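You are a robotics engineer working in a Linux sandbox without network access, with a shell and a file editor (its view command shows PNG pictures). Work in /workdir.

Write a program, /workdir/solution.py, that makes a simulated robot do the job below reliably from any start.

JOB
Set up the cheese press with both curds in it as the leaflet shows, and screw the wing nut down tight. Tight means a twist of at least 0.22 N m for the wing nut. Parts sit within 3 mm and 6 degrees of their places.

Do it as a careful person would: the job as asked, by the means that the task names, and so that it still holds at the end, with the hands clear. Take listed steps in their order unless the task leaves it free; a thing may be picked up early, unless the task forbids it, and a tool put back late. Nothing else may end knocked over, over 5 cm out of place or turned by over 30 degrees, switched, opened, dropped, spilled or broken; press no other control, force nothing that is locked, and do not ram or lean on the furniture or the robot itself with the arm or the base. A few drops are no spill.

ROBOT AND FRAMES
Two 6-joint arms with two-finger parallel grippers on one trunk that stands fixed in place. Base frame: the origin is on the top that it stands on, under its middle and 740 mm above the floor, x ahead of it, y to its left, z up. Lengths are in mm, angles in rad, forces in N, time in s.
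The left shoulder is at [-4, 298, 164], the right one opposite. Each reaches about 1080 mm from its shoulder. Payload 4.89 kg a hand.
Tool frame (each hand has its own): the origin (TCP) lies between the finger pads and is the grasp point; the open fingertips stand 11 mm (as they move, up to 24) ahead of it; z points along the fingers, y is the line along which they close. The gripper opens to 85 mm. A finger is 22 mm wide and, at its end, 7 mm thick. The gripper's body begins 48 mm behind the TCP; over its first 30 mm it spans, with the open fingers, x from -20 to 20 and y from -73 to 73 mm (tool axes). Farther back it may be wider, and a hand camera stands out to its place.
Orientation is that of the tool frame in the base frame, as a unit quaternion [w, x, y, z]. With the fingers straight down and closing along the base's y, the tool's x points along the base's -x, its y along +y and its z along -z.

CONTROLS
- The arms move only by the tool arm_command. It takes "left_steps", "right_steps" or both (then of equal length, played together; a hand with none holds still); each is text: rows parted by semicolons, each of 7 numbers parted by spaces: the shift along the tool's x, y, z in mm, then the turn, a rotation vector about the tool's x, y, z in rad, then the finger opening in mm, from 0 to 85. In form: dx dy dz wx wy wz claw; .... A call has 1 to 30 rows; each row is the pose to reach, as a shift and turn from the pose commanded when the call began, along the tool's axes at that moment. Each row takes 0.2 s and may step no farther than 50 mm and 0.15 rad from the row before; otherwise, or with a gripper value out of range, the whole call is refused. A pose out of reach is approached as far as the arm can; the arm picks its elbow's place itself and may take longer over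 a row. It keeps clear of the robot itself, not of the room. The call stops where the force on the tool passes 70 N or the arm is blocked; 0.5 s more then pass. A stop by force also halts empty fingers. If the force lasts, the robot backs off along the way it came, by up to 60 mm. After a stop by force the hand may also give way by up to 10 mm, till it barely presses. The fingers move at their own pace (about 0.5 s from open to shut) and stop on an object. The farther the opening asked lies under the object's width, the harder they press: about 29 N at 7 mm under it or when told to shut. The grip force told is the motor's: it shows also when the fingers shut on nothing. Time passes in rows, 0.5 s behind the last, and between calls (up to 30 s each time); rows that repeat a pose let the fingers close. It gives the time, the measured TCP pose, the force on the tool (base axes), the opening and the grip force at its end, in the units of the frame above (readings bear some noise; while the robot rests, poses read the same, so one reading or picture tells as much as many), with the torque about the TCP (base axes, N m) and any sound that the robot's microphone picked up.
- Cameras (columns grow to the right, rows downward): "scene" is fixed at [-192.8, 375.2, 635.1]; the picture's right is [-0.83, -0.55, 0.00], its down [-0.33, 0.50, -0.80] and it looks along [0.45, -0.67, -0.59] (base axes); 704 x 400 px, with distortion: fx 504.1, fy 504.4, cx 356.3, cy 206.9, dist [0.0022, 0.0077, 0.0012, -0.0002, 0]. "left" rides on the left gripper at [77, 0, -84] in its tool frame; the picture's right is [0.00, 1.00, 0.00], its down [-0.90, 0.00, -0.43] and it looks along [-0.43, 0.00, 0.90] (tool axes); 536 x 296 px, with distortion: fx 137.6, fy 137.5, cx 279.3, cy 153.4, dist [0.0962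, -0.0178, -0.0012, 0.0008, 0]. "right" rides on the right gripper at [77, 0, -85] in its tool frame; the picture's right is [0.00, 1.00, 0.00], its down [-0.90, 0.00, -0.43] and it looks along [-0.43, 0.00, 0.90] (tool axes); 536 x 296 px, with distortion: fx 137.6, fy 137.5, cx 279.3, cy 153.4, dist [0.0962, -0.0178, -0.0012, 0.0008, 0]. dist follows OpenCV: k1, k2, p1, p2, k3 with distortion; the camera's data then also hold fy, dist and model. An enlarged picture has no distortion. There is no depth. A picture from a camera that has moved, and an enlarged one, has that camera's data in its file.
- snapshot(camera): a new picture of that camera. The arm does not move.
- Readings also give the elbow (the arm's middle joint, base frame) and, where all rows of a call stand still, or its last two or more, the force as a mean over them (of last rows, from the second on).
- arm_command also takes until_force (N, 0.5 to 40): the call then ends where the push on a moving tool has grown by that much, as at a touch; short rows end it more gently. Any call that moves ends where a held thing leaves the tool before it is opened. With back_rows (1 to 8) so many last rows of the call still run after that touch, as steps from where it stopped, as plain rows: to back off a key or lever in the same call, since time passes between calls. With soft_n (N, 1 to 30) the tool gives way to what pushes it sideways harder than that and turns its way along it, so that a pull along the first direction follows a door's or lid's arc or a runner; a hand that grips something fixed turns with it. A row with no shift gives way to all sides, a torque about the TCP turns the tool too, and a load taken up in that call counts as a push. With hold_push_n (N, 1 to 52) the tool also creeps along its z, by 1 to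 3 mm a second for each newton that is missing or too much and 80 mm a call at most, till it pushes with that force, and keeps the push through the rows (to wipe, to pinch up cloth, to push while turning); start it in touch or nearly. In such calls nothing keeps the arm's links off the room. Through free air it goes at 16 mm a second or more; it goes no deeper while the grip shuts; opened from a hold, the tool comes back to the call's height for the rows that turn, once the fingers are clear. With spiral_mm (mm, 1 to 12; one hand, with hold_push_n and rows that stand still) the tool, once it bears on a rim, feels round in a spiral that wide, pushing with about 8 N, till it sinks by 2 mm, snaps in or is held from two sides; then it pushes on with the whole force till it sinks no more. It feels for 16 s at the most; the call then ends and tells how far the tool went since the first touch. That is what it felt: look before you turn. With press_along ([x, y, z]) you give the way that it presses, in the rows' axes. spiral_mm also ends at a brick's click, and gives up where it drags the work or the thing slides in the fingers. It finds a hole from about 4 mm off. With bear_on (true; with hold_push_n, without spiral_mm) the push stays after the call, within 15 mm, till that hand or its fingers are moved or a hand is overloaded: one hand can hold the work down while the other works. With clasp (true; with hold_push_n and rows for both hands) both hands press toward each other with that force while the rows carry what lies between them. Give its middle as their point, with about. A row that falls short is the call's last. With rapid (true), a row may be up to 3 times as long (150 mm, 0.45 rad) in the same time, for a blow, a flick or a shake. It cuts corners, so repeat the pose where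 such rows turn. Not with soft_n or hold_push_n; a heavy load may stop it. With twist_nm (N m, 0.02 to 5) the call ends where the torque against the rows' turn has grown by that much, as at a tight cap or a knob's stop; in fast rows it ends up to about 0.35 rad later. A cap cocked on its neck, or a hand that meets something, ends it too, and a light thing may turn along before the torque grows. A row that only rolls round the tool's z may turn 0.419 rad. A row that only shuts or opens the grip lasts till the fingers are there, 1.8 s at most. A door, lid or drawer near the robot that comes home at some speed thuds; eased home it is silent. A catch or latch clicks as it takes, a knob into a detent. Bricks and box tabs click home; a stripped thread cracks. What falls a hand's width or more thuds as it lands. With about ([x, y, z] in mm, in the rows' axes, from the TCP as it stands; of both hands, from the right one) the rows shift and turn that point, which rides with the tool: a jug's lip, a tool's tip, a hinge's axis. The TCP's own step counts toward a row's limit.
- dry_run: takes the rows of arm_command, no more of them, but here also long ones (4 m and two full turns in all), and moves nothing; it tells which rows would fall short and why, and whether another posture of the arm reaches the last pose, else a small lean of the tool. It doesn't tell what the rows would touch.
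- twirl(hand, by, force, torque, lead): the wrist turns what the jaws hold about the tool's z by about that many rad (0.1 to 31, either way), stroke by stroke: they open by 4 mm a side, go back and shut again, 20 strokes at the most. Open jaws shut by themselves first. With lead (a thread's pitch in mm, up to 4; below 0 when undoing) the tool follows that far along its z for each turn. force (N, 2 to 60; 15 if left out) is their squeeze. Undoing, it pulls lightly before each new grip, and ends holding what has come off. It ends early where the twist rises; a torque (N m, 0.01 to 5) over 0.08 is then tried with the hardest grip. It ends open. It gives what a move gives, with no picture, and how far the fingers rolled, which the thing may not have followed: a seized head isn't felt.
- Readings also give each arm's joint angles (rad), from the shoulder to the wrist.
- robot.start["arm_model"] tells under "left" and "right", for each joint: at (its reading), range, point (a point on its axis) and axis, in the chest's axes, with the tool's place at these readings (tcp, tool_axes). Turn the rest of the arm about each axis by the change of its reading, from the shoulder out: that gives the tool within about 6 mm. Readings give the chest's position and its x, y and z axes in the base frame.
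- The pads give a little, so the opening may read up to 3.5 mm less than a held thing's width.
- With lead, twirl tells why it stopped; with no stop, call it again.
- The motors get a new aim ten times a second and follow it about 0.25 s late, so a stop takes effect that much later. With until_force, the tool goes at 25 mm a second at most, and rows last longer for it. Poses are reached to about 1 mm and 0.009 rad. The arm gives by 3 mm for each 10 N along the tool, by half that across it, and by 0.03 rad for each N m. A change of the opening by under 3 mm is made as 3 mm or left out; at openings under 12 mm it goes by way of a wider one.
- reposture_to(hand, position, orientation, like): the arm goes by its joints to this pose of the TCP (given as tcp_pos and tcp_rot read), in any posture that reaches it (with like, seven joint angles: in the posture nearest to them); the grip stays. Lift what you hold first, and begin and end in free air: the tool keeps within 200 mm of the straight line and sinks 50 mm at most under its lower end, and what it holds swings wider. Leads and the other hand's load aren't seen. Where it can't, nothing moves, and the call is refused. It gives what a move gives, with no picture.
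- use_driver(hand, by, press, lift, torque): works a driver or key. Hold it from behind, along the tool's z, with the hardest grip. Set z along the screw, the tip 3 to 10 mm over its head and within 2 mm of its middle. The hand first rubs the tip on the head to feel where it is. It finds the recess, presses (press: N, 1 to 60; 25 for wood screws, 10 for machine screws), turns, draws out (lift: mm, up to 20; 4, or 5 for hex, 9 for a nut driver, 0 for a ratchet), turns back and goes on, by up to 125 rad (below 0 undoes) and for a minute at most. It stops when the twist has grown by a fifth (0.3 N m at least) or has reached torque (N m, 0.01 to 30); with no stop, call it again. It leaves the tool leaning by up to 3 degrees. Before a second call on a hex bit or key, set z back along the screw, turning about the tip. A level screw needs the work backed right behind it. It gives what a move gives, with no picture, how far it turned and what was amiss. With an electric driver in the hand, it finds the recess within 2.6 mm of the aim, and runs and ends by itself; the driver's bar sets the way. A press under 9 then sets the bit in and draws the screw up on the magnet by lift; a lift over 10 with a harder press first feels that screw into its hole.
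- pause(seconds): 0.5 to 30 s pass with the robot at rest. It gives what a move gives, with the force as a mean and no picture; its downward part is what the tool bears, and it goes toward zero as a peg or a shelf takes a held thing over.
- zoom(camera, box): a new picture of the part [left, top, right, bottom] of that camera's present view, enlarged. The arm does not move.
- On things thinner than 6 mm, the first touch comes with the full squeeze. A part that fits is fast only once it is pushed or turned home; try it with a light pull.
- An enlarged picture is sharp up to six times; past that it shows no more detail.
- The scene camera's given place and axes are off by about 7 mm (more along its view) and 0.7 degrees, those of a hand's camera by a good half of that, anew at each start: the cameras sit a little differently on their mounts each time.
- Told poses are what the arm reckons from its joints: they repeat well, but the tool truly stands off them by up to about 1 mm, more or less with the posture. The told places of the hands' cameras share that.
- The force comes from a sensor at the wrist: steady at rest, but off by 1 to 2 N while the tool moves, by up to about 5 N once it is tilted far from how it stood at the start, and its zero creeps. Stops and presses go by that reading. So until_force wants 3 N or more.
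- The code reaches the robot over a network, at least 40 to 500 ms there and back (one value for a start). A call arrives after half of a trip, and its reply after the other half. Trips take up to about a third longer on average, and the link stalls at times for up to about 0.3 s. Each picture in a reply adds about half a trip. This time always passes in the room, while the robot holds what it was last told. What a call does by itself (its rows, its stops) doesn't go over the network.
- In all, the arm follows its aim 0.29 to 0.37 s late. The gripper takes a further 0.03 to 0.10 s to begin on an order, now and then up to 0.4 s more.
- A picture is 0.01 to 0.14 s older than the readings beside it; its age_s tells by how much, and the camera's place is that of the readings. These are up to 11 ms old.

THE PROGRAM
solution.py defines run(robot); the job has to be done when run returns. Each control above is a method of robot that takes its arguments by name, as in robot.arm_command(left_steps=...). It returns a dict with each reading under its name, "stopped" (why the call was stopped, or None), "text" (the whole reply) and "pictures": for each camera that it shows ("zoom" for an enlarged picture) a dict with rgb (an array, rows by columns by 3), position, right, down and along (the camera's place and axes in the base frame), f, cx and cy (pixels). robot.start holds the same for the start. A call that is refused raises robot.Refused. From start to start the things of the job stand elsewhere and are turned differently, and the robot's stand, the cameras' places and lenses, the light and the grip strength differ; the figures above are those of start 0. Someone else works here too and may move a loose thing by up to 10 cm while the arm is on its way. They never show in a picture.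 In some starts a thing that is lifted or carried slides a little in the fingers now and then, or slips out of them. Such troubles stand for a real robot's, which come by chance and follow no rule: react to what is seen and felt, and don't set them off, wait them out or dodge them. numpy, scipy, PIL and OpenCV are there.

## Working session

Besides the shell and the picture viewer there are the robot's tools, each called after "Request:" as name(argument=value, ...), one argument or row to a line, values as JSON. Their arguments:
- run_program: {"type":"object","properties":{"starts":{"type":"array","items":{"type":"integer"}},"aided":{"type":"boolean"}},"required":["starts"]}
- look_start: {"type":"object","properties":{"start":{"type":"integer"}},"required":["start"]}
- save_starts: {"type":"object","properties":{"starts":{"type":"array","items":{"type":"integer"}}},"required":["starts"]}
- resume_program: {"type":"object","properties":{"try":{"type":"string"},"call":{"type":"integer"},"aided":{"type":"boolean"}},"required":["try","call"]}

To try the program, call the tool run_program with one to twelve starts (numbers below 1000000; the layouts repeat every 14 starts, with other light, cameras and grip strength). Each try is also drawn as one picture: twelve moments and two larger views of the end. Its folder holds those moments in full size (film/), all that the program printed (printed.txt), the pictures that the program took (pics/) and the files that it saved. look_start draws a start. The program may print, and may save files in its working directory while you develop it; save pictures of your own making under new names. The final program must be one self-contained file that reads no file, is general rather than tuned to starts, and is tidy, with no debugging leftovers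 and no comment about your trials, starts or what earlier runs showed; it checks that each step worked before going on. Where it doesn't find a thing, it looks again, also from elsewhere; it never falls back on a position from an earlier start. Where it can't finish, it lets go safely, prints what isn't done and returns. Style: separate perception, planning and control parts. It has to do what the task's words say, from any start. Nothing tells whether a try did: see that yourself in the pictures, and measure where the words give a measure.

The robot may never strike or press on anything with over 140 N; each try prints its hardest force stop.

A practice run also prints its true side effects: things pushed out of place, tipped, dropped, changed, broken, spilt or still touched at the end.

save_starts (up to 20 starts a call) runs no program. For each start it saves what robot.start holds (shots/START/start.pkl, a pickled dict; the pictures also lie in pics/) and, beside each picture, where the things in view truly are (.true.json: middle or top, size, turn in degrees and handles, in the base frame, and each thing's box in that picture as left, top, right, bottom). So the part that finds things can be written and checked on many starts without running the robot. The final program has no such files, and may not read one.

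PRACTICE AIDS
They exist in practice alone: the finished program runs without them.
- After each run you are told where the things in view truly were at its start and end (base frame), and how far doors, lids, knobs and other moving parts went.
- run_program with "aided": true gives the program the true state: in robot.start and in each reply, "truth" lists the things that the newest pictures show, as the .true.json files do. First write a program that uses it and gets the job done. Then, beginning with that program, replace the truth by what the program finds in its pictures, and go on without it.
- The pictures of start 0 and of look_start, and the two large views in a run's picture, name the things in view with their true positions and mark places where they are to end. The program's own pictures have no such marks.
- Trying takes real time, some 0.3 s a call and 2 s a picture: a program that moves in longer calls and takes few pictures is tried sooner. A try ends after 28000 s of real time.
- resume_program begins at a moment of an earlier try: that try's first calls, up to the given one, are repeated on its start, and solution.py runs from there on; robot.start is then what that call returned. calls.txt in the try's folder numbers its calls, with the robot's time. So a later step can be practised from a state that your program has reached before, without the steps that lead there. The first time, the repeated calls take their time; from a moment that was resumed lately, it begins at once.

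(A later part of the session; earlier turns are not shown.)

```bash
cd /workdir; ls; wc -l src/*.py; cat solution.py; ls runs | tail -20
```

```text
dev
pics
runs
shots
solution.py
src
start0
   336 src/s0_geometry.py
   238 src/s1a_fit.py
   276 src/s1b_scan.py
   103 src/s2a_arm.py
   495 src/s2b_plan.py
   174 src/s3_control.py
   697 src/s4_job.py
  2319 total
import sys; sys.path.insert(0,'/workdir/dev')
import drv
def run(robot): drv.resume(robot,'/workdir/runs/040_start99/state_334_trouble.pkl',recover=True)
038_start93
038_start94
038_start95
038_start96
039_start74
039_start87
039_start92
040_start100
040_start101
040_start102
040_start103
040_start104
040_start105
040_start106
040_start107
040_start108
040_start97
040_start98
040_start99
041_start99
```

```bash
cd /workdir; cat src/s4_job.py
```

```text
# ======================================================================================
# THE JOB
# ======================================================================================

PAN_TOP = BOARD_TOP + PAN_FLOOR
CURD_TOP = PAN_TOP + MOULD_FLOOR + CURD.height
BAR_TOP = CURD_TOP + FOLLOWER_SHOULDER + BAR.height
WASHER_TOP = BAR_TOP + SPRING.height + WASHER.height
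THREAD_START = ROD_TOP - 6   # the nut slips on this far before the thread takes it
SIDES = (SEAT_OFFSET, -SEAT_OFFSET)
LEAFLET = [
    Seat(PAN, 0, BOARD_TOP, ROD_TOP),
    *(Seat(MOULD, side, PAN_TOP, BOARD_TOP + 10) for side in SIDES),
    *(Seat(CURD, side, PAN_TOP + MOULD_FLOOR, PAN_TOP + MOULD.height) for side in SIDES),
    *(Seat(FOLLOWER, side, CURD_TOP, PAN_TOP + MOULD.height) for side in SIDES),
    Seat(BAR, 0, BAR_TOP - BAR.height, ROD_TOP),
    Seat(SPRING, 0, BAR_TOP, ROD_TOP),
    Seat(WASHER, 0, BAR_TOP + SPRING.height, ROD_TOP),
    Seat(NUT, 0, THREAD_START, ROD_TOP),
]
LEEWAY = {MOULD: 0.7, CURD: 0.5, FOLLOWER: 0.0}   # how far a part may go in off the middle of its guide
# How far off the middle each part still finds its hole.
PLAY = {PAN: 1.3, MOULD: 1.5, CURD: 2.5, FOLLOWER: 1.0, BAR: 1.3, SPRING: 2.2, WASHER: 1.1, NUT: 0.9}
# Twists in N m: more than a free nut takes, what the job asks, more than the spring resists, and what is applied.
RUNNING_TWIST, TIGHT, STIFF_TWIST, AIMED_TWIST = 0.1, 0.22, 0.37, 0.48
BEARING = 12.0   # N: the push that keeps the press from turning along
ATTEMPTS = 14    # for each step

OVERHEAD = 380.0   # the hand clears all that stands on the table at this height
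# Where the hand looks from: distance and bearing from the arm's foot, and its heading.
SURVEY = [(330, -60, -150), (330, -25, -120), (480, -15, -90), (580, -10, -30), (640, 0, -80), (660, 18, -20),
          (720, 42, 0), (620, 50, 0), (560, 68, 0), (480, 48, -30), (330, 70, -20), (330, 40, -50),
          (330, 10, -80), (480, 15, -30)]
SECOND_SURVEY = [(420, 0, 40), (420, 35, 100), (600, 30, 90), (640, 65, 40), (520, 80, 60), (360, 60, 30),
                 (330, 20, -20), (330, -15, -60), (420, -35, -50), (330, -80, -110)]
# How it looks at the rod's tip: heading from the outward direction, tilt, and a shift along the tool's x.
CLOSE_LOOKS = [(-140, 0, 0), (-90, 0.4, 0), (-90, -0.5, 0), (0, 0, -70), (60, 0, 0), (90, -0.4, -40)]


def last_seat(shape):
    return [seat for seat in LEAFLET if seat.shape is shape][-1]


def seats_before(shape):
    return LEAFLET[:LEAFLET.index(last_seat(shape))]


class Missing(Trouble):
    """A part is not where it was seen before."""

    def __init__(self, part):
        super().__init__(f"the {part.shape.name} is not where it was")


class Workshop:
    """The robot at the table, with what it knows about the things on it."""

    def __init__(self, robot):
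        self.robot = robot
        self.hand, self.arm, self.mount = Hand(robot, "right"), Arm(robot.start, "right"), Mount()
        self.fixtures, self.clutter = MAST, np.zeros((0, 3))
        self.press, self.props, self.loose, self.built = None, [], [], {}
        self.load, self.hold = None, None   # the held part, with its pose in the tool frame, and how it is held
        self.depth_error, self.shoved = 0.0, False
        self.overview, self.table = [], None   # the last survey's views, and the table's colour
        self.table_corners = None

    # ---- getting about and looking ----

    @property
    def parts(self):
        return [self.press, *self.built.values(), *self.props, *self.loose] if self.press else []

    @property
    def opening(self):
        return max(self.hand.opening, self.hand.width)

    @property
    def rod_end(self):
        return Part(ROD_END, self.press.pose @ shift(z=ROD_TOP))

    def space(self, *without, ahead=(), lenience=0.0):
        """The room among the things, without some parts. The seats ahead count as amply filled."""
        low = self.clutter[:, 2] < LOW
        clouds = [part.cloud for part in self.parts if part not in without]
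        clouds += [apply(self.press.pose, 1.1 * apply(seat.home(np.eye(4)), seat.shape.cloud)) for seat in ahead]
        solid = np.vstack([self.clutter[~low], *clouds])
        return Space(self.arm, self.fixtures, self.table_corners, solid, self.clutter[low], self.hand.balks, lenience)

    def screens(self, target):
        return [part.screen for part in self.parts if part is not target and flat_gap(part.pose, target.pose) < 200
                and not (target.shape is ROD_END and part is self.press)]

    def travel(self, *goals):
        """Go to the first of the goals to which there is a way."""
        for goal in goals:
            legs = self.space().route(self.hand.aim, goal, self.opening, self.load)
            if legs:
                return self.hand.move(*legs)
            log("no route", self.hand.aim[:3, 3], goal[:3, 3])
        raise Trouble("there is no free way for the arm")

    def look(self, part=None, margin=8.0):
        """A view of the part, or of all that lies ahead of the fingers."""
        points = None
        if part:
            low, high = part.shape.solid.bounds
            points = apply(part.pose, list(itertools.product(*zip(low - margin, high + margin))))
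        picture = self.hand.picture(points)
        screens = [(gripper(round(self.hand.width))[2], self.hand.pose)]
        centres, radii = beads(np.vstack([self.fixtures, self.arm.capsules(self.hand.joints)[:5]]))
        if self.load:
            screens.append((self.load.shape.solid, self.hand.pose @ self.load.pose))
        if part:
            eye = np.array(picture["position"])
            nearer = length(centres - eye) - radii < length(part.middle - eye)
            centres, radii = centres[nearer], radii[nearer]
        elif self.load:
            cloud = apply(self.hand.pose, self.load.cloud[::5])
            centres, radii = np.vstack([centres, cloud]), np.r_[radii, np.full(len(cloud), 8.0)]
        return View(picture, self.mount, screens, (centres, radii))

    def clear_the_view(self):
        """Raise both hands and turn the left arm out of the way."""
        hand, arm = Hand(self.robot, "left"), Arm(self.robot.start, "left")
        for each in (self.hand, hand):
            each.move([shift(z=max(OVERHEAD - each.aim[2, 3], 0)) @ each.aim])
        hand.move(arm.sweep(hand.aim, tool_down([500, 820, OVERHEAD + 120], 0.5)))
        self.fixtures = np.vstack([MAST, arm.capsules(hand.joints) + [0, 0, 0, 0, 0, 0, ARM_BERTH]])

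    def survey(self, stations):
        views = []
        for distance, bearing, heading in stations:
            position = apply(placed(self.arm.foot * [1, 1, 0], np.radians(bearing)), [distance, 0, OVERHEAD])
            station = tool_down(position, np.radians(heading))
            if self.hand.aim[2, 3] < OVERHEAD - 5:
                self.travel(station)
            else:
                self.hand.move(self.arm.sweep(self.hand.aim, station))
            views.append(self.look())
        return views

    def take_stock(self):
        """Find the press and all parts that are still to go on it, from more places if one is missing."""
        self.overview = []
        for stations, least in ((SURVEY, FOUND), (SECOND_SURVEY, 0.8 * FOUND)):
            self.overview += self.survey(stations)
            if self.table is None:
                self.table = table_colour(self.overview)
                Scan(self.overview, self.table).calibrate()
            missing = self.sort_out(Scan(self.overview, self.table, least))
            if not missing:
                return
        if PRESS in missing:
            raise Trouble("the press base was not found")

    def sort_out(self, scan):
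        """Take over what the scan shows. Returns the shapes that it doesn't show."""
        pose = scan.find_press(self.press and self.press.pose, self.built.values())
        if pose is None:
            return [PRESS]
        self.press = self.press or Part(PRESS, pose)
        self.move_press(pose @ inverse(self.press.pose))
        self.props, self.loose, self.table_corners, missing = [], [], scan.corners, []
        for shape in PROPS:
            self.props += scan.find(shape, 1, self.parts)
        seats = [seat for seat in LEAFLET if seat not in self.built]
        held = collections.Counter([self.load.shape] if self.load else [])
        for shape, count in (collections.Counter(seat.shape for seat in seats) - held).items():
            next_up = shape is seats[0].shape and not self.load
            found = scan.find(shape, count, self.parts, [seats[0].home(pose)] if next_up else [])
            self.loose += found
            missing += [shape] * (count - len(found))
        self.clutter = scan.clutter(self.parts, np.vstack([self.fixtures, self.arm.capsules(self.hand.joints)[:1]]))
        log("stock", [(p.shape.name, p.middle.round().tolist(), round(np.degrees(lean_of(p.pose)))) for p in self.parts], missing)
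        return missing

    def calibrate_camera(self):
        """Look at the rod's tip from all round, and find from that and the survey how the camera sits."""
        tip, looks = self.rod_end, []
        outward = np.arctan2(*(tip.middle - self.arm.foot)[1::-1])
        for heading, tilt, aside in CLOSE_LOOKS:
            tool = tool_down(tip.pose[:3, 3], outward + np.radians(heading), tilt) @ shift(aside, 0, -60)
            if np.isfinite(self.space().discomfort([tool], self.opening)):
                self.travel(tool)
                looks.append(self.look(tip, 15))
        close = [view for view in looks if fit(ROD_END, tip.pose, [view], [2.5, 2.5, 1.5, 0, 0, 0])[1] > FOUND]
        if len(close) < 3:
            raise Missing(tip)
        large = [part for part in self.parts if part.shape in (PRESS, PAN, MOULD) and abs(part.pose[2, 3]) < 3]
        sightings = [(part, self.overview, on_table(part.shape)) for part in large]
        if calibrate(self.mount, [*sightings, (tip, close, on_table(ROD_END))]) < FOUND:
            raise Trouble("the pictures don't agree with each other")
        log("mount", self.mount.error[:3, 3], rotation_of(self.mount.error) * 1000, len(close), tip.pose[:3, 3], self.press.pose[:3, 3])
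        if looks[-1] not in close:   # the press may have been moved meanwhile
            self.recover()

    def refit(self, part, views, reach, tilt=0.0):
        """Fit a part to the views, letting it be off by about reach mm."""
        shape, screens = part.shape, self.screens(part)
        spin = 0.2 if shape is NUT or part.tipped else reach / shape.radius * bool(shape.period)
        slack = [reach, reach, min(reach, 1.5), tilt, tilt, spin]
        pose, quality = best_fit(shape, likely_poses(part), views, slack, screens=screens)
        log("refit", part.shape.name, len(views), (pose - part.pose)[:3, 3], np.degrees(wrapped(yaw_of(pose) - yaw_of(part.pose))), np.degrees(lean_of(pose)), quality, show=(views, part.shape, pose, self.screens(part)))
        for wider, rise, lean in ((10, 1.5, tilt), (4, 4, 0.15), (20, 1.5, tilt)):
            if quality < 0.5 and part in self.loose:
                rough, _ = fit(shape, part.pose, views, [wider, wider, rise, lean, lean, spin], screens=screens)
                far, better = fit(shape, rough, views, slack, screens=screens)
                if better > quality + 0.15:
                    pose, quality = far, better
        at_first = fit(shape, pose, views[:1], [0.5, 0.5, 0.5, 0, 0, 0], screens=screens)[1]
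        if quality < FOUND or (part in self.loose and quality < 0.65 * at_first):   # it was moved between the views
            raise Missing(part)
        part.pose, part.match = pose, quality
        if shape is MOULD and part in self.loose:
            part.pose = right_way_up(part, views, screens)

    def inspect(self, part, tool, through=False, tilt=0.0, margin=8.0):
        """Measure a part from two places near the tool pose. Returns the views."""
        views = []
        for pose in vantages(self.space(), tool, self.opening, self.load, part, self.screens(part), through):
            self.travel(pose, tool)
            views.append(self.look(part, margin))
        self.refit(part, views, 2.5, tilt)
        return views

    def check_load(self, unmoved=False):
        """Measure how the held part lies between the fingers.

        A single picture misjudges the depth a little. It shows by how much while the part is still unmoved.
        """
        load, self.load = self.load, None
        view, tool = self.look(Part(load.shape, self.hand.pose @ load.pose), 10), self.hand.pose
        sight = unit(load.middle - CAMERA[:3, 3])
        expected = tool @ shift(*sight * self.depth_error * (not unmoved)) @ load.pose
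        slant = wrapped(np.arctan2(load.pose[0, 2], load.pose[2, 2]), PI / 2)
        frame = tool @ shift(z=finger_reach(self.hand.width) - 6) @ turn(Y * slant)
        sag = 0.03 if load.shape is PAN else 0.006
        shape = CURD.squeezed(self.hand.width) if load.shape is CURD else load.shape
        pose, quality = fit(shape, expected, [view], [1.0, 0.5, 1.0, sag, 0.03, 0.006], frame)
        loose = [3.5, 0.5, 3.5, sag, 0.12, self.hold.roll]
        slid, better = fit(shape, expected, [view], loose, frame)
        if better > quality + 0.05:
            pose, quality = slid, better
        if quality < max(0.5, 0.85 * load.match):
            view = self.look(Part(load.shape, expected), 10 + load.shape.radius * 0.7)
            changes = [np.r_[0, 0, 3, Y * angle] for angle in np.arange(-0.8, 0.9, 0.2)]
            steps = int(max(shape.radius / 9 - 3, 1))
            changes += [np.r_[X * 9 * step, 0, 0, 0] for step in range(-steps, steps + 1)]
            changes += [np.r_[0, 0, 0, Z * side * 2.5 * self.hold.roll] for side in (-1, 1)]
            far, better = best_fit(shape, [nudged(expected, frame, c) for c in changes], [view], loose, frame)
            if better > quality + 0.12:
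                pose, quality = far, better
        log("slid" if separation(pose, expected) > 6 else "held", (inverse(tool) @ (pose - expected))[:3, 3], np.degrees(rotation_of(inverse(expected) @ pose)), quality)
        found = Part(load.shape, inverse(tool) @ pose if quality > 0.25 else inverse(tool) @ expected)
        if unmoved and (length(found.middle - load.middle) > 7 or quality < 0.5 * load.match):
            raise Missing(load)
        if quality < 0.45 and not self.hand.firm:
            raise Slipped(f"the {shape.name} is not between the fingers")
        if unmoved:
            self.depth_error = (found.middle - load.middle) @ sight
        self.load = Part(load.shape, shift(*-sight * self.depth_error) @ found.pose, quality)
        log("load", load.shape.name, self.load.middle - load.middle, np.degrees(rotation_of(inverse(load.pose) @ self.load.pose)), self.depth_error, quality, better, show=([view], shape, tool @ self.load.pose, []))

    def has_turned(self, grip):
        """Whether the held part has tilted since the tool's pose in its frame was grip."""
< truncated lines 269-398 >
...pace(part), part):
                log("aside", part.shape.name, hinders, shut_in)
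                self.take(part, last_seat(part.shape))
                self.set_aside()

    # ---- seating ----

    def move_press(self, change):
        for part in (self.press, *self.built.values()):
            part.pose = change @ part.pose

    def align_press(self, views):
        """Correct the base's pose by the same views in which a part on it was measured."""
        pose, _ = fit(PRESS, self.press.pose, views, [1, 1, 1, 0, 0, 0.005], screens=self.screens(self.press))
        self.press.pose = placed([*pose[:2, 3], self.press.pose[2, 3]], yaw_of(pose))

    def guide(self, seat):
        """The part that gives a seat beside the rod its place."""
        shape = PAN if seat.shape is MOULD else MOULD
        return next(part for s, part in self.built.items() if s.shape is shape and s.offset in (0, seat.offset))

    def home(self, seat):
        """A part's place on the press, or as near to that as its guide leaves room for."""
        home = seat.home(self.press.pose)
        if not seat.offset:
            return home
        centre = apply(self.guide(seat).pose, X * seat.offset * (seat.shape is MOULD))[:2]
        stray = home[:2, 3] - centre
        x, y = centre + unit(stray) * min(length(stray), LEEWAY[seat.shape])
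        return placed([x, y, seat.level], yaw_of(self.press.pose))

    def sight(self, seat, tool):
        """Measure the seat from near the tool pose."""
        if seat.offset:
            views = self.inspect(self.guide(seat), tool)
            if seat.shape is MOULD:
                self.align_press(views)
            return
        tip = self.rod_end
        self.inspect(tip, tool)
        self.move_press(shift(*(tip.pose - self.rod_end.pose)[:2, 3]))
        if seat.shape in (PAN, BAR):
            before = self.press.pose
            self.refit(self.press, [self.look(self.press)], 1.0)
            turned, self.press.pose = yaw_of(inverse(before) @ self.press.pose), before
            self.move_press(before @ turn(Z * turned) @ inverse(before))

    def line_up(self, seat):
        """Bring the held part to just above its seat. Returns the pose in which it is to go home."""
        shape, rise, grip = seat.shape, seat.entry - seat.level, inverse(self.load.pose)
        planned, space = self.home(seat), self.space(lenience=2.5)
        _, target = way_to_set(space, shape, planned, seat.entry, self.hold, grip, shape is NUT)
        if target is None:
            self.set_aside()
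            raise Trouble(f"the hand has no room to seat the {shape.name}")
        self.sight(seat, shift(z=rise + 14) @ target @ grip)
        target = self.home(seat) @ inverse(planned) @ target
        self.travel(shift(z=rise + 12) @ target @ grip)
        self.check_load()
        if self.has_turned(grip):
            self.set_aside()
            raise Trouble(f"the {shape.name} turned in the fingers")
        return target

    def slide_down(self, goal):
        """Slide the held part down the rod to the tool pose goal, giving way to the side where it rubs.

        Returns by how much it gave way, or None if it stuck.
        """
        idle, way = self.hand.force, np.zeros(3)
        for _ in range(10):
            if not self.hand.feel([shift(*way) @ goal], 25):
                return way
            push = (self.hand.force - idle) * [1, 1, 0]
            way = (self.hand.aim - goal)[:3, 3] * [1, 1, 0] + 0.5 * unit(push) * (length(push) > 0.6)
            log("rubs", (self.hand.pose - goal)[:3, 3], push, way)
            if length(way) > 4:
                break
            self.hand.move([shift(*way[:2], (self.hand.aim - goal)[2, 3] + 1) @ goal], step=4.0)
        return None

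    def lower(self, seat, target):
        """Feel the held part down from just above its seat. Returns how far short of the target it stays."""
        shape, rise, grip = seat.shape, seat.entry - seat.level, inverse(self.load.pose)
        home = release_pose(shape, target, grip, seat.entry, self.hold.width)
        caught = rise > 10 and self.hand.feel([shift(z=rise - 7) @ target @ grip], 5)
        if not caught and rise > 25 and not seat.offset:
            way = self.slide_down(shift(z=12) @ home)
            caught, home = (True, home) if way is None else (False, shift(*way) @ home)
        if not caught:
            deepest = shift(z=0 if shape in (CURD, FOLLOWER) else -3) @ home
            for force in (3, 6) if shape in (NUT, MOULD) else (3,):   # a chamfer centres these under a firmer push
                if (self.hand.pose - home)[2, 3] > 1:
                    self.hand.feel([deepest], 5, force)
        log("lowered", caught, (self.hand.pose - home)[:3, 3], self.hand.force)
        return (self.hand.pose - home)[2, 3]

    def put(self, seat):
        """Bring the held part home. Where it catches, feel round for the hole, then measure anew. Returns it."""
        shape, rise = seat.shape, seat.entry - seat.level
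        for rings in (1, 2):
            planned = self.line_up(seat)
            for aside in feelers(PLAY[shape], rings):
                target = shift(*aside) @ planned
                above = shift(z=rise + 4) @ target @ inverse(self.load.pose)
                self.hand.move([above], step=15.0)
                short = self.lower(seat, target)
                if short < (1 if shape is NUT else 3):
                    self.let_go()
                    self.loose.append(Part(shape, target))
                    return self.loose[-1]
                self.hand.move([above], step=8.0)
                if short < rise - 8:   # it was not the rim that held it up
                    break
            self.hand.move([shift(z=10) @ above], step=8.0)
            self.check_load()
        self.set_aside()
        raise Trouble(f"the {shape.name} did not go home")

    def lookout(self, part):
        """A tool pose over a part of the press."""
        if flat_gap(self.hand.aim, part.pose) < 100 and self.hand.aim[2, 3] < ROD_TOP + 100:
            return shift(z=max(part.middle[2] + 45 - self.hand.aim[2, 3], 0)) @ self.hand.aim
        return tool_down([*part.middle[:2], ROD_TOP + 70], np.arctan2(*(part.middle - self.arm.foot)[1::-1]))

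    def confirm(self, seat, part):
        """Look at a part from two sides, and count it as built in if it is home. True if it is."""
        self.inspect(part, self.lookout(part), tilt=min(1.5 / part.shape.radius, 0.04))
        home = self.home(seat)
        log("confirm", (part.middle - Part(part.shape, home).middle), is_home(part.shape, part.pose, home))
        if is_home(part.shape, part.pose, home):
            self.loose.remove(part)
            yaw = yaw_of(home) + wrapped(yaw_of(part.pose) - yaw_of(home), PI)
            self.built[seat] = Part(part.shape, placed([*part.middle[:2], seat.level], yaw))
        return seat in self.built

    def fetch(self, part, seat):
        """Take a loose part so that it can be seated, if need be by way of a better place."""
        self.make_way(part)
        for _ in range(4):
            if self.take(part, seat):
                return
            part = self.set_aside()
        raise Trouble(f"the hand can't take the {part.shape.name} the right way")

    def fit_part(self, seat):
        """One step of the leaflet."""
        if self.load and self.load.shape is not seat.shape:
            self.set_aside()
        if not self.load:
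            home = self.home(seat)
            parts = sorted((p for p in self.loose if p.shape is seat.shape), key=lambda p: flat_gap(p.pose, home))
            if not parts:
                raise Trouble(f"the {seat.shape.name} was not found")
            if flat_gap(parts[0].pose, home) < 15 and self.confirm(seat, parts[0]):
                return
            self.fetch(parts[0], seat)
        if not self.confirm(seat, self.put(seat)):
            raise Trouble(f"the {seat.shape.name} is not home")

    def nudge(self, seat, slide):
        """Grip a seat's mould where it stands, and slide it with its curd."""
        mould, curd = self.guide(seat), self.built[seat]
        standing = Part(MOULD, placed([*mould.pose[:2, 3], PAN_TOP]))
        grasp = next(ways_to_take(self.space(mould, curd, lenience=2.5), standing), None)
        if grasp is None:
            return
        tool, self.hand.opening = grasp.part @ grasp.tool, grasp.hold.opening
        self.travel(backed(tool, STANDOFF - 10))
        if self.reach_in(tool) and self.hand.grip(grasp.hold.width):
            self.hand.play([slide @ self.hand.aim] * 3)
            mould.pose, curd.pose = slide @ mould.pose, slide @ curd.pose
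        self.hand.release(min(grasp.hold.opening, grasp.hold.width + 12))
        self.hand.move([shift(z=30) @ self.hand.aim], step=10.0)

    def centre(self, seat):
        """A curd may lie against its mould's wall: shift the mould till both are well within their places."""
        mould, curd = self.guide(seat), self.built[seat]
        for nudges in range(4):
            views = self.inspect(curd, self.lookout(curd), margin=40)
            self.refit(mould, views, 1.0)
            self.align_press(views)
            strays = np.array([part.middle - seat.home(self.press.pose)[:3, 3] for part in (mould, curd)]) * [1, 1, 0]
            log("centre", seat.offset, *strays)
            if nudges == 3 or (length(strays) < [1.4, 1.9]).all():
                return
            self.nudge(seat, shift(*-0.6 * strays[0] - 0.4 * strays[1]))

    # ---- screwing ----

    def stroke(self, nut, sweep, before):
        """Grip the nut and turn it by sweep, or until it is tight; the more it resists, the smaller the steps.

        before is the most twist that it has taken so far. Returns the most that it has taken now, and
        whether that is enough: either the aimed twist, or a stiff one over so long a way that the press may be turning.
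        """
        hand, start, angle, sink, stiff_way = self.hand, self.hand.aim, 0.0, 0.0, 0.0
        idle_twist, idle_push = hand.torque[2], hand.force[2]
        if not hand.grip(HOLDS[NUT][0].width):
            log("regrip failed", hand.width, hand.squeeze)
            hand.release(WING_ROOM)
            raise Missing(nut)
        if before < RUNNING_TWIST:
            rows = [screwed(start, nut.pose, a) for a in np.arange(PI / 24, sweep + 0.01, PI / 24)]
            hand.play([*rows, rows[-1]], twist_nm=RUNNING_TWIST)
            angle = length(rotation_of(inverse(start) @ hand.aim))
        most = max(before, hand.torque[2] - idle_twist)
        log("stroke", np.degrees(sweep), np.degrees(angle), most, hand.pose[2, 3], hand.force, hand.width, truth=("press base", "wing nut"))
        while angle < sweep - 0.02 and most < AIMED_TWIST and stiff_way < 0.35:
            step = 0.02 if most > 0.33 else 0.04
            angle += step
            if most > TIGHT:
                sink = np.clip(sink + np.clip(0.15 * (BEARING + idle_push - hand.force[2]), -1.2, 1.2), 0, 6)
            hand.play([shift(z=-sink) @ screwed(start, nut.pose, angle)] * 2)
            twist = hand.torque[2] - idle_twist
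            most, stiff_way = max(most, twist), stiff_way + step * (twist > STIFF_TWIST)
            log("step", np.degrees(angle), twist, sink, hand.pose[2, 3], hand.force, hand.width, truth=("press base", "wing nut"))
        if most > TIGHT:
            hand.play([screwed(start, nut.pose, angle - 0.05)] * 2)
        hand.release(WING_ROOM)
        nut.pose = screwed(nut.pose, nut.pose, angle)
        return most, most >= AIMED_TWIST or stiff_way >= 0.35

    def plan_stroke(self, nut):
        """The tool pose at which the next stroke begins, and how far it can turn."""
        grip = HOLDS[NUT][0].tool(0)
        pose, sweep = way_to_screw(self.space(nut, lenience=2.5), NUT.guises(nut.pose), grip)
        if pose is None:
            raise Trouble("the hand has no room to turn the wing nut")
        return pose @ grip, sweep

    def tighten(self):
        """Screw the nut down, stroke by stroke, until it bears on the washer and takes the twist."""
        nut, self.hand.opening = self.built[LEAFLET[-1]], WING_ROOM
        self.inspect(nut, backed(self.plan_stroke(nut)[0], STANDOFF), True)
        tool, sweep = self.plan_stroke(nut)
        self.travel(backed(tool, STANDOFF))
        if not self.reach_in(tool):
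            raise Missing(nut)
        twist = RUNNING_TWIST if nut.pose[2, 3] < WASHER_TOP + 2 else 0.0
        for _ in range(40):
            twist, tight = self.stroke(nut, sweep, twist if nut.pose[2, 3] < WASHER_TOP + 3 else 0.0)
            if tight:
                break
            self.refit(nut, [self.look(nut)], 0.4)
            tool, sweep = self.plan_stroke(nut)
            self.hand.move(self.arm.sweep(self.hand.aim, tool))
        self.hand.move([shift(z=40) @ self.hand.aim], step=10.0)
        self.inspect(nut, self.lookout(nut))
        log("tight", twist, nut.pose[:3, 3])
        if not tight or nut.pose[2, 3] > WASHER_TOP + 1.5:
            raise Trouble("the wing nut is not down tight")

    # ---- getting over troubles ----

    def recover(self):
        """Get clear, see what the hand holds, and look over the table again."""
        if not self.hand.holding:
            self.load = None
        if self.hand.aim[2, 3] < OVERHEAD - 30:
            self.hand.move([shift(z=25) @ self.hand.aim], step=8.0)
        self.take_stock()

    def persist(self, step, *arguments):
        """Do a step; when it goes wrong, look at how things stand now and try again."""
        for attempt in range(ATTEMPTS):
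            try:
                if attempt or not self.press:
                    self.recover()
                return step(*arguments)
            except Trouble as trouble:
                print(f"Trouble: {trouble}.")
                log("trouble")
        raise Trouble("too many attempts went wrong")

    def stand_down(self):
        """Put down what is held and raise the hand."""
        with contextlib.suppress(Trouble):
            if self.load and self.hand.holding:
                self.set_aside()
        with contextlib.suppress(Trouble):
            self.hand.move([shift(z=max(ROD_TOP + 130 - self.hand.aim[2, 3], 0)) @ self.hand.aim], step=20.0)


def run(robot):
    workshop = Workshop(robot)
    try:
        workshop.clear_the_view()
        workshop.persist(workshop.calibrate_camera)
        for seat in LEAFLET:
            workshop.persist(workshop.fit_part, seat)
            if seat.shape is CURD:
                workshop.persist(workshop.centre, seat)
            log("built", seat.shape.name)
        workshop.persist(workshop.tighten)
        print("The press is set up and the wing nut is tight.")
    except (Trouble, robot.Refused) as trouble:
        left = [f"putting the {seat.shape.name} on" for seat in LEAFLET if seat not in workshop.built]
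        print(f"Stopped: {trouble}. Not done: {', '.join([*left, 'tightening the wing nut'])}.")
    workshop.stand_down()
```

```bash
cd /workdir; sed -n 262,402p src/s4_job.py
```

```text
        if unmoved:
            self.depth_error = (found.middle - load.middle) @ sight
        self.load = Part(load.shape, shift(*-sight * self.depth_error) @ found.pose, quality)
        log("load", load.shape.name, self.load.middle - load.middle, np.degrees(rotation_of(inverse(load.pose) @ self.load.pose)), self.depth_error, quality, better, show=([view], shape, tool @ self.load.pose, []))

    def has_turned(self, grip):
        """Whether the held part has tilted since the tool's pose in its frame was grip."""
        return lean_of(grip @ self.load.pose) > 0.14

    # ---- taking and setting down ----

    def approach(self, part, seat):
        """Come up to a loose part and measure it, and push it if need be till it can be gripped. Returns the grasp."""
        for leeway in (9, 15, 15, 20, 25, 25):
            part.pose = above_table(part)
            plans = (choose_plan(self.space(part, lenience=less), part, seat, self.press.pose) for less in (0, 2.5))
            plan = next(filter(None, plans), None)
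            if plan is None:
                self.shove_press(part)
                raise Trouble(f"the hand can't get at the {part.shape.name}")
            log(*(("grasp", part.shape.name, plan.hold, np.degrees(PI - lean_of(plan.tool)), plan.cost, plan.direct) if isinstance(plan, Grasp) else ("aside", "PUSH", part.shape.name, plan.opening, len(plan.tools), np.degrees(PI - lean_of(plan.tools[0])), part.middle, Part(part.shape, plan.outcome).middle)))
            part.pose, self.hand.opening = plan.part, plan.opening
            leaning = abs(part.pose[2, 2]) < 0.9995
            self.inspect(part, backed(plan.tools[0], STANDOFF), True, 0.05 * leaning)
            if separation(part.pose, plan.part) < leeway:
                if isinstance(plan, Grasp):
                    return plan
                self.push(part, plan)
        raise Missing(part)

    def push(self, part, plan):
        """Make a planned stroke at the place where the part was last measured."""
        change = shift(*(part.middle - Part(part.shape, plan.part).middle)[:2])
        first, *rest = (change @ tool for tool in plan.tools)
        self.hand.move([backed(first, STANDOFF - 10)], step=15.0)
        if self.reach_in(first) and (not plan.width or self.hand.cradle(plan.width)):
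            self.hand.feel(rest, 12, plan.force)
            part.pose = change @ plan.outcome
        self.hand.release(plan.opening)
        log("pushed", (self.hand.pose - rest[-1])[:3, 3], self.hand.force)
        self.hand.move([backed(self.hand.aim, STANDOFF)], step=10.0)

    def shove_press(self, part):
        """Draw the press away from a part that lies close beside it; only once, so that it stays near its place."""
        if self.shoved or not self.built or flat_gap(part.pose, self.press.pose) > 170:
            return
        pan, around = self.built[LEAFLET[0]], self.space(self.press, *self.built.values())
        plan = way_to_shove(self.space(pan, lenience=2.5), around, pan, part)
        if plan:
            log("aside", "SLIDE", np.degrees(PI - lean_of(plan.tools[0])), (plan.outcome - plan.part)[:3, 3])
            self.hand.opening = plan.opening
            self.inspect(pan, backed(plan.tools[0], STANDOFF), True)
            shoved, self.shoved = replace(pan), True
            self.push(shoved, plan)
            self.move_press(shoved.pose @ inverse(pan.pose))

    def take(self, part, seat):
        """Pick a loose part up. Returns whether it can be seated as it is held."""
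        grasp = self.approach(part, seat)
        tool = above_table(part) @ grasp.tool
        self.hand.move([backed(tool, STANDOFF - 10)], step=15.0)
        try:
            self.pick_up(part, grasp.hold, tool)
        except Trouble:
            log("no grip", (self.hand.pose - tool)[:3, 3], self.hand.width, self.hand.squeeze)
            self.load = None
            self.hand.release(grasp.hold.opening)
            self.hand.move([backed(self.hand.aim, STANDOFF)])
            raise
        self.loose.remove(part)
        return grasp.direct

    def reach_in(self, tool):
        """Feel the open fingers on to the tool pose. True if nothing was in their way."""
        return not self.hand.feel([tool], 20) or separation(self.hand.pose, tool) < 2.5

    def skim(self, tool, hold):
        """Touch the table with the open fingers, and rise so that they just clear it as they close."""
        swing = (finger_reach(hold.width) - finger_reach(hold.opening)) * -tool[2, 2]
        if not (self.reach_in(shift(z=3) @ tool) and self.hand.feel([shift(z=-8) @ tool], 4, 3)):
            return False
        height = (self.hand.pose - tool)[2, 3] + swing + 0.7
        log("skim", height, self.hand.force)
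        self.hand.move([shift(z=height) @ tool], step=4.0)
        return abs(height) < 4

    def pick_up(self, part, hold, tool):
        """Close the fingers on a part at the tool pose, lift it a little and see that it came along."""
        low = apply(tool, gripper(round(hold.width))[0].corners)[:, 2].min() < 2.2
        close = self.hand.cradle if part.shape is CURD else self.hand.grip
        if not ((self.skim(tool, hold) if low else self.reach_in(tool)) and close(hold.width)):
            raise Missing(part)
        self.load, self.hold = replace(part, pose=inverse(self.hand.pose) @ part.pose), hold
        self.check_load(unmoved=True)
        self.hand.move([shift(z=16) @ tool], step=8.0)
        self.check_load()
        if apply(self.hand.pose, self.load.middle)[2] < part.middle[2] + 6:
            raise Slipped(f"the {part.shape.name} did not come along")

    def let_go(self):
        """Open the fingers and draw back."""
        shape, self.load = self.load.shape, None
        if shape is CURD:   # it slides straight down between fingers that only just open
            for opening in self.hand.opening + np.array([3.2, 6.4]):
                self.hand.release(opening)
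        self.hand.release(min(self.hold.opening, self.hold.width + 12))
        self.hand.move([shift(z=30) @ self.hand.aim], step=10.0)

    def set_aside(self):
        """Put the held part on the table. Returns it."""
        shape, space = self.load.shape, self.space(ahead=seats_before(self.load.shape))
        for _ in range(3):
            grip, held = inverse(self.load.pose), Part(shape, self.hand.pose @ self.load.pose)
            spot = free_spot(space, held, self.hold, grip, self.press.pose)
            if spot is None:
                raise Trouble(f"there is no room to set the {shape.name} down")
            log("aside", spot[:3, 3], np.degrees(lean_of(spot)))
            self.travel(shift(z=10) @ spot @ grip)
            self.check_load()
            if not self.has_turned(grip):
                break
        tips = apply(self.hand.aim, gripper(round(self.hand.width))[0].corners)
        gap = min(Part(shape, self.hand.aim @ self.load.pose).underside, tips[:, 2].min())
        self.hand.move([shift(z=min(8 - gap, 0)) @ self.hand.aim], step=15.0)
        self.hand.feel([shift(z=-11) @ self.hand.aim], 6, 3)
        self.loose.append(settled(shape, self.hand.pose @ self.load.pose))
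        self.let_go()
        return self.loose[-1]

    def make_way(self, wanted):
        """Stand aside each part that keeps the hand from the wanted one, or that the growing press would shut in."""
        for part in [part for part in self.loose if part is not wanted]:
            hinders = (flat_gap(part.pose, wanted.pose) < 200 and not can_take(self.space(wanted), wanted)
                       and can_take(self.space(wanted, part), wanted))
            shut_in = (flat_gap(part.pose, self.press.pose) < 220
                       and not can_take(self.space(part, ahead=seats_before(part.shape)), part))
            if (hinders or shut_in) and can_take(self.space(part), part):
                log("aside", part.shape.name, hinders, shut_in)
                self.take(part, last_seat(part.shape))
                self.set_aside()
```

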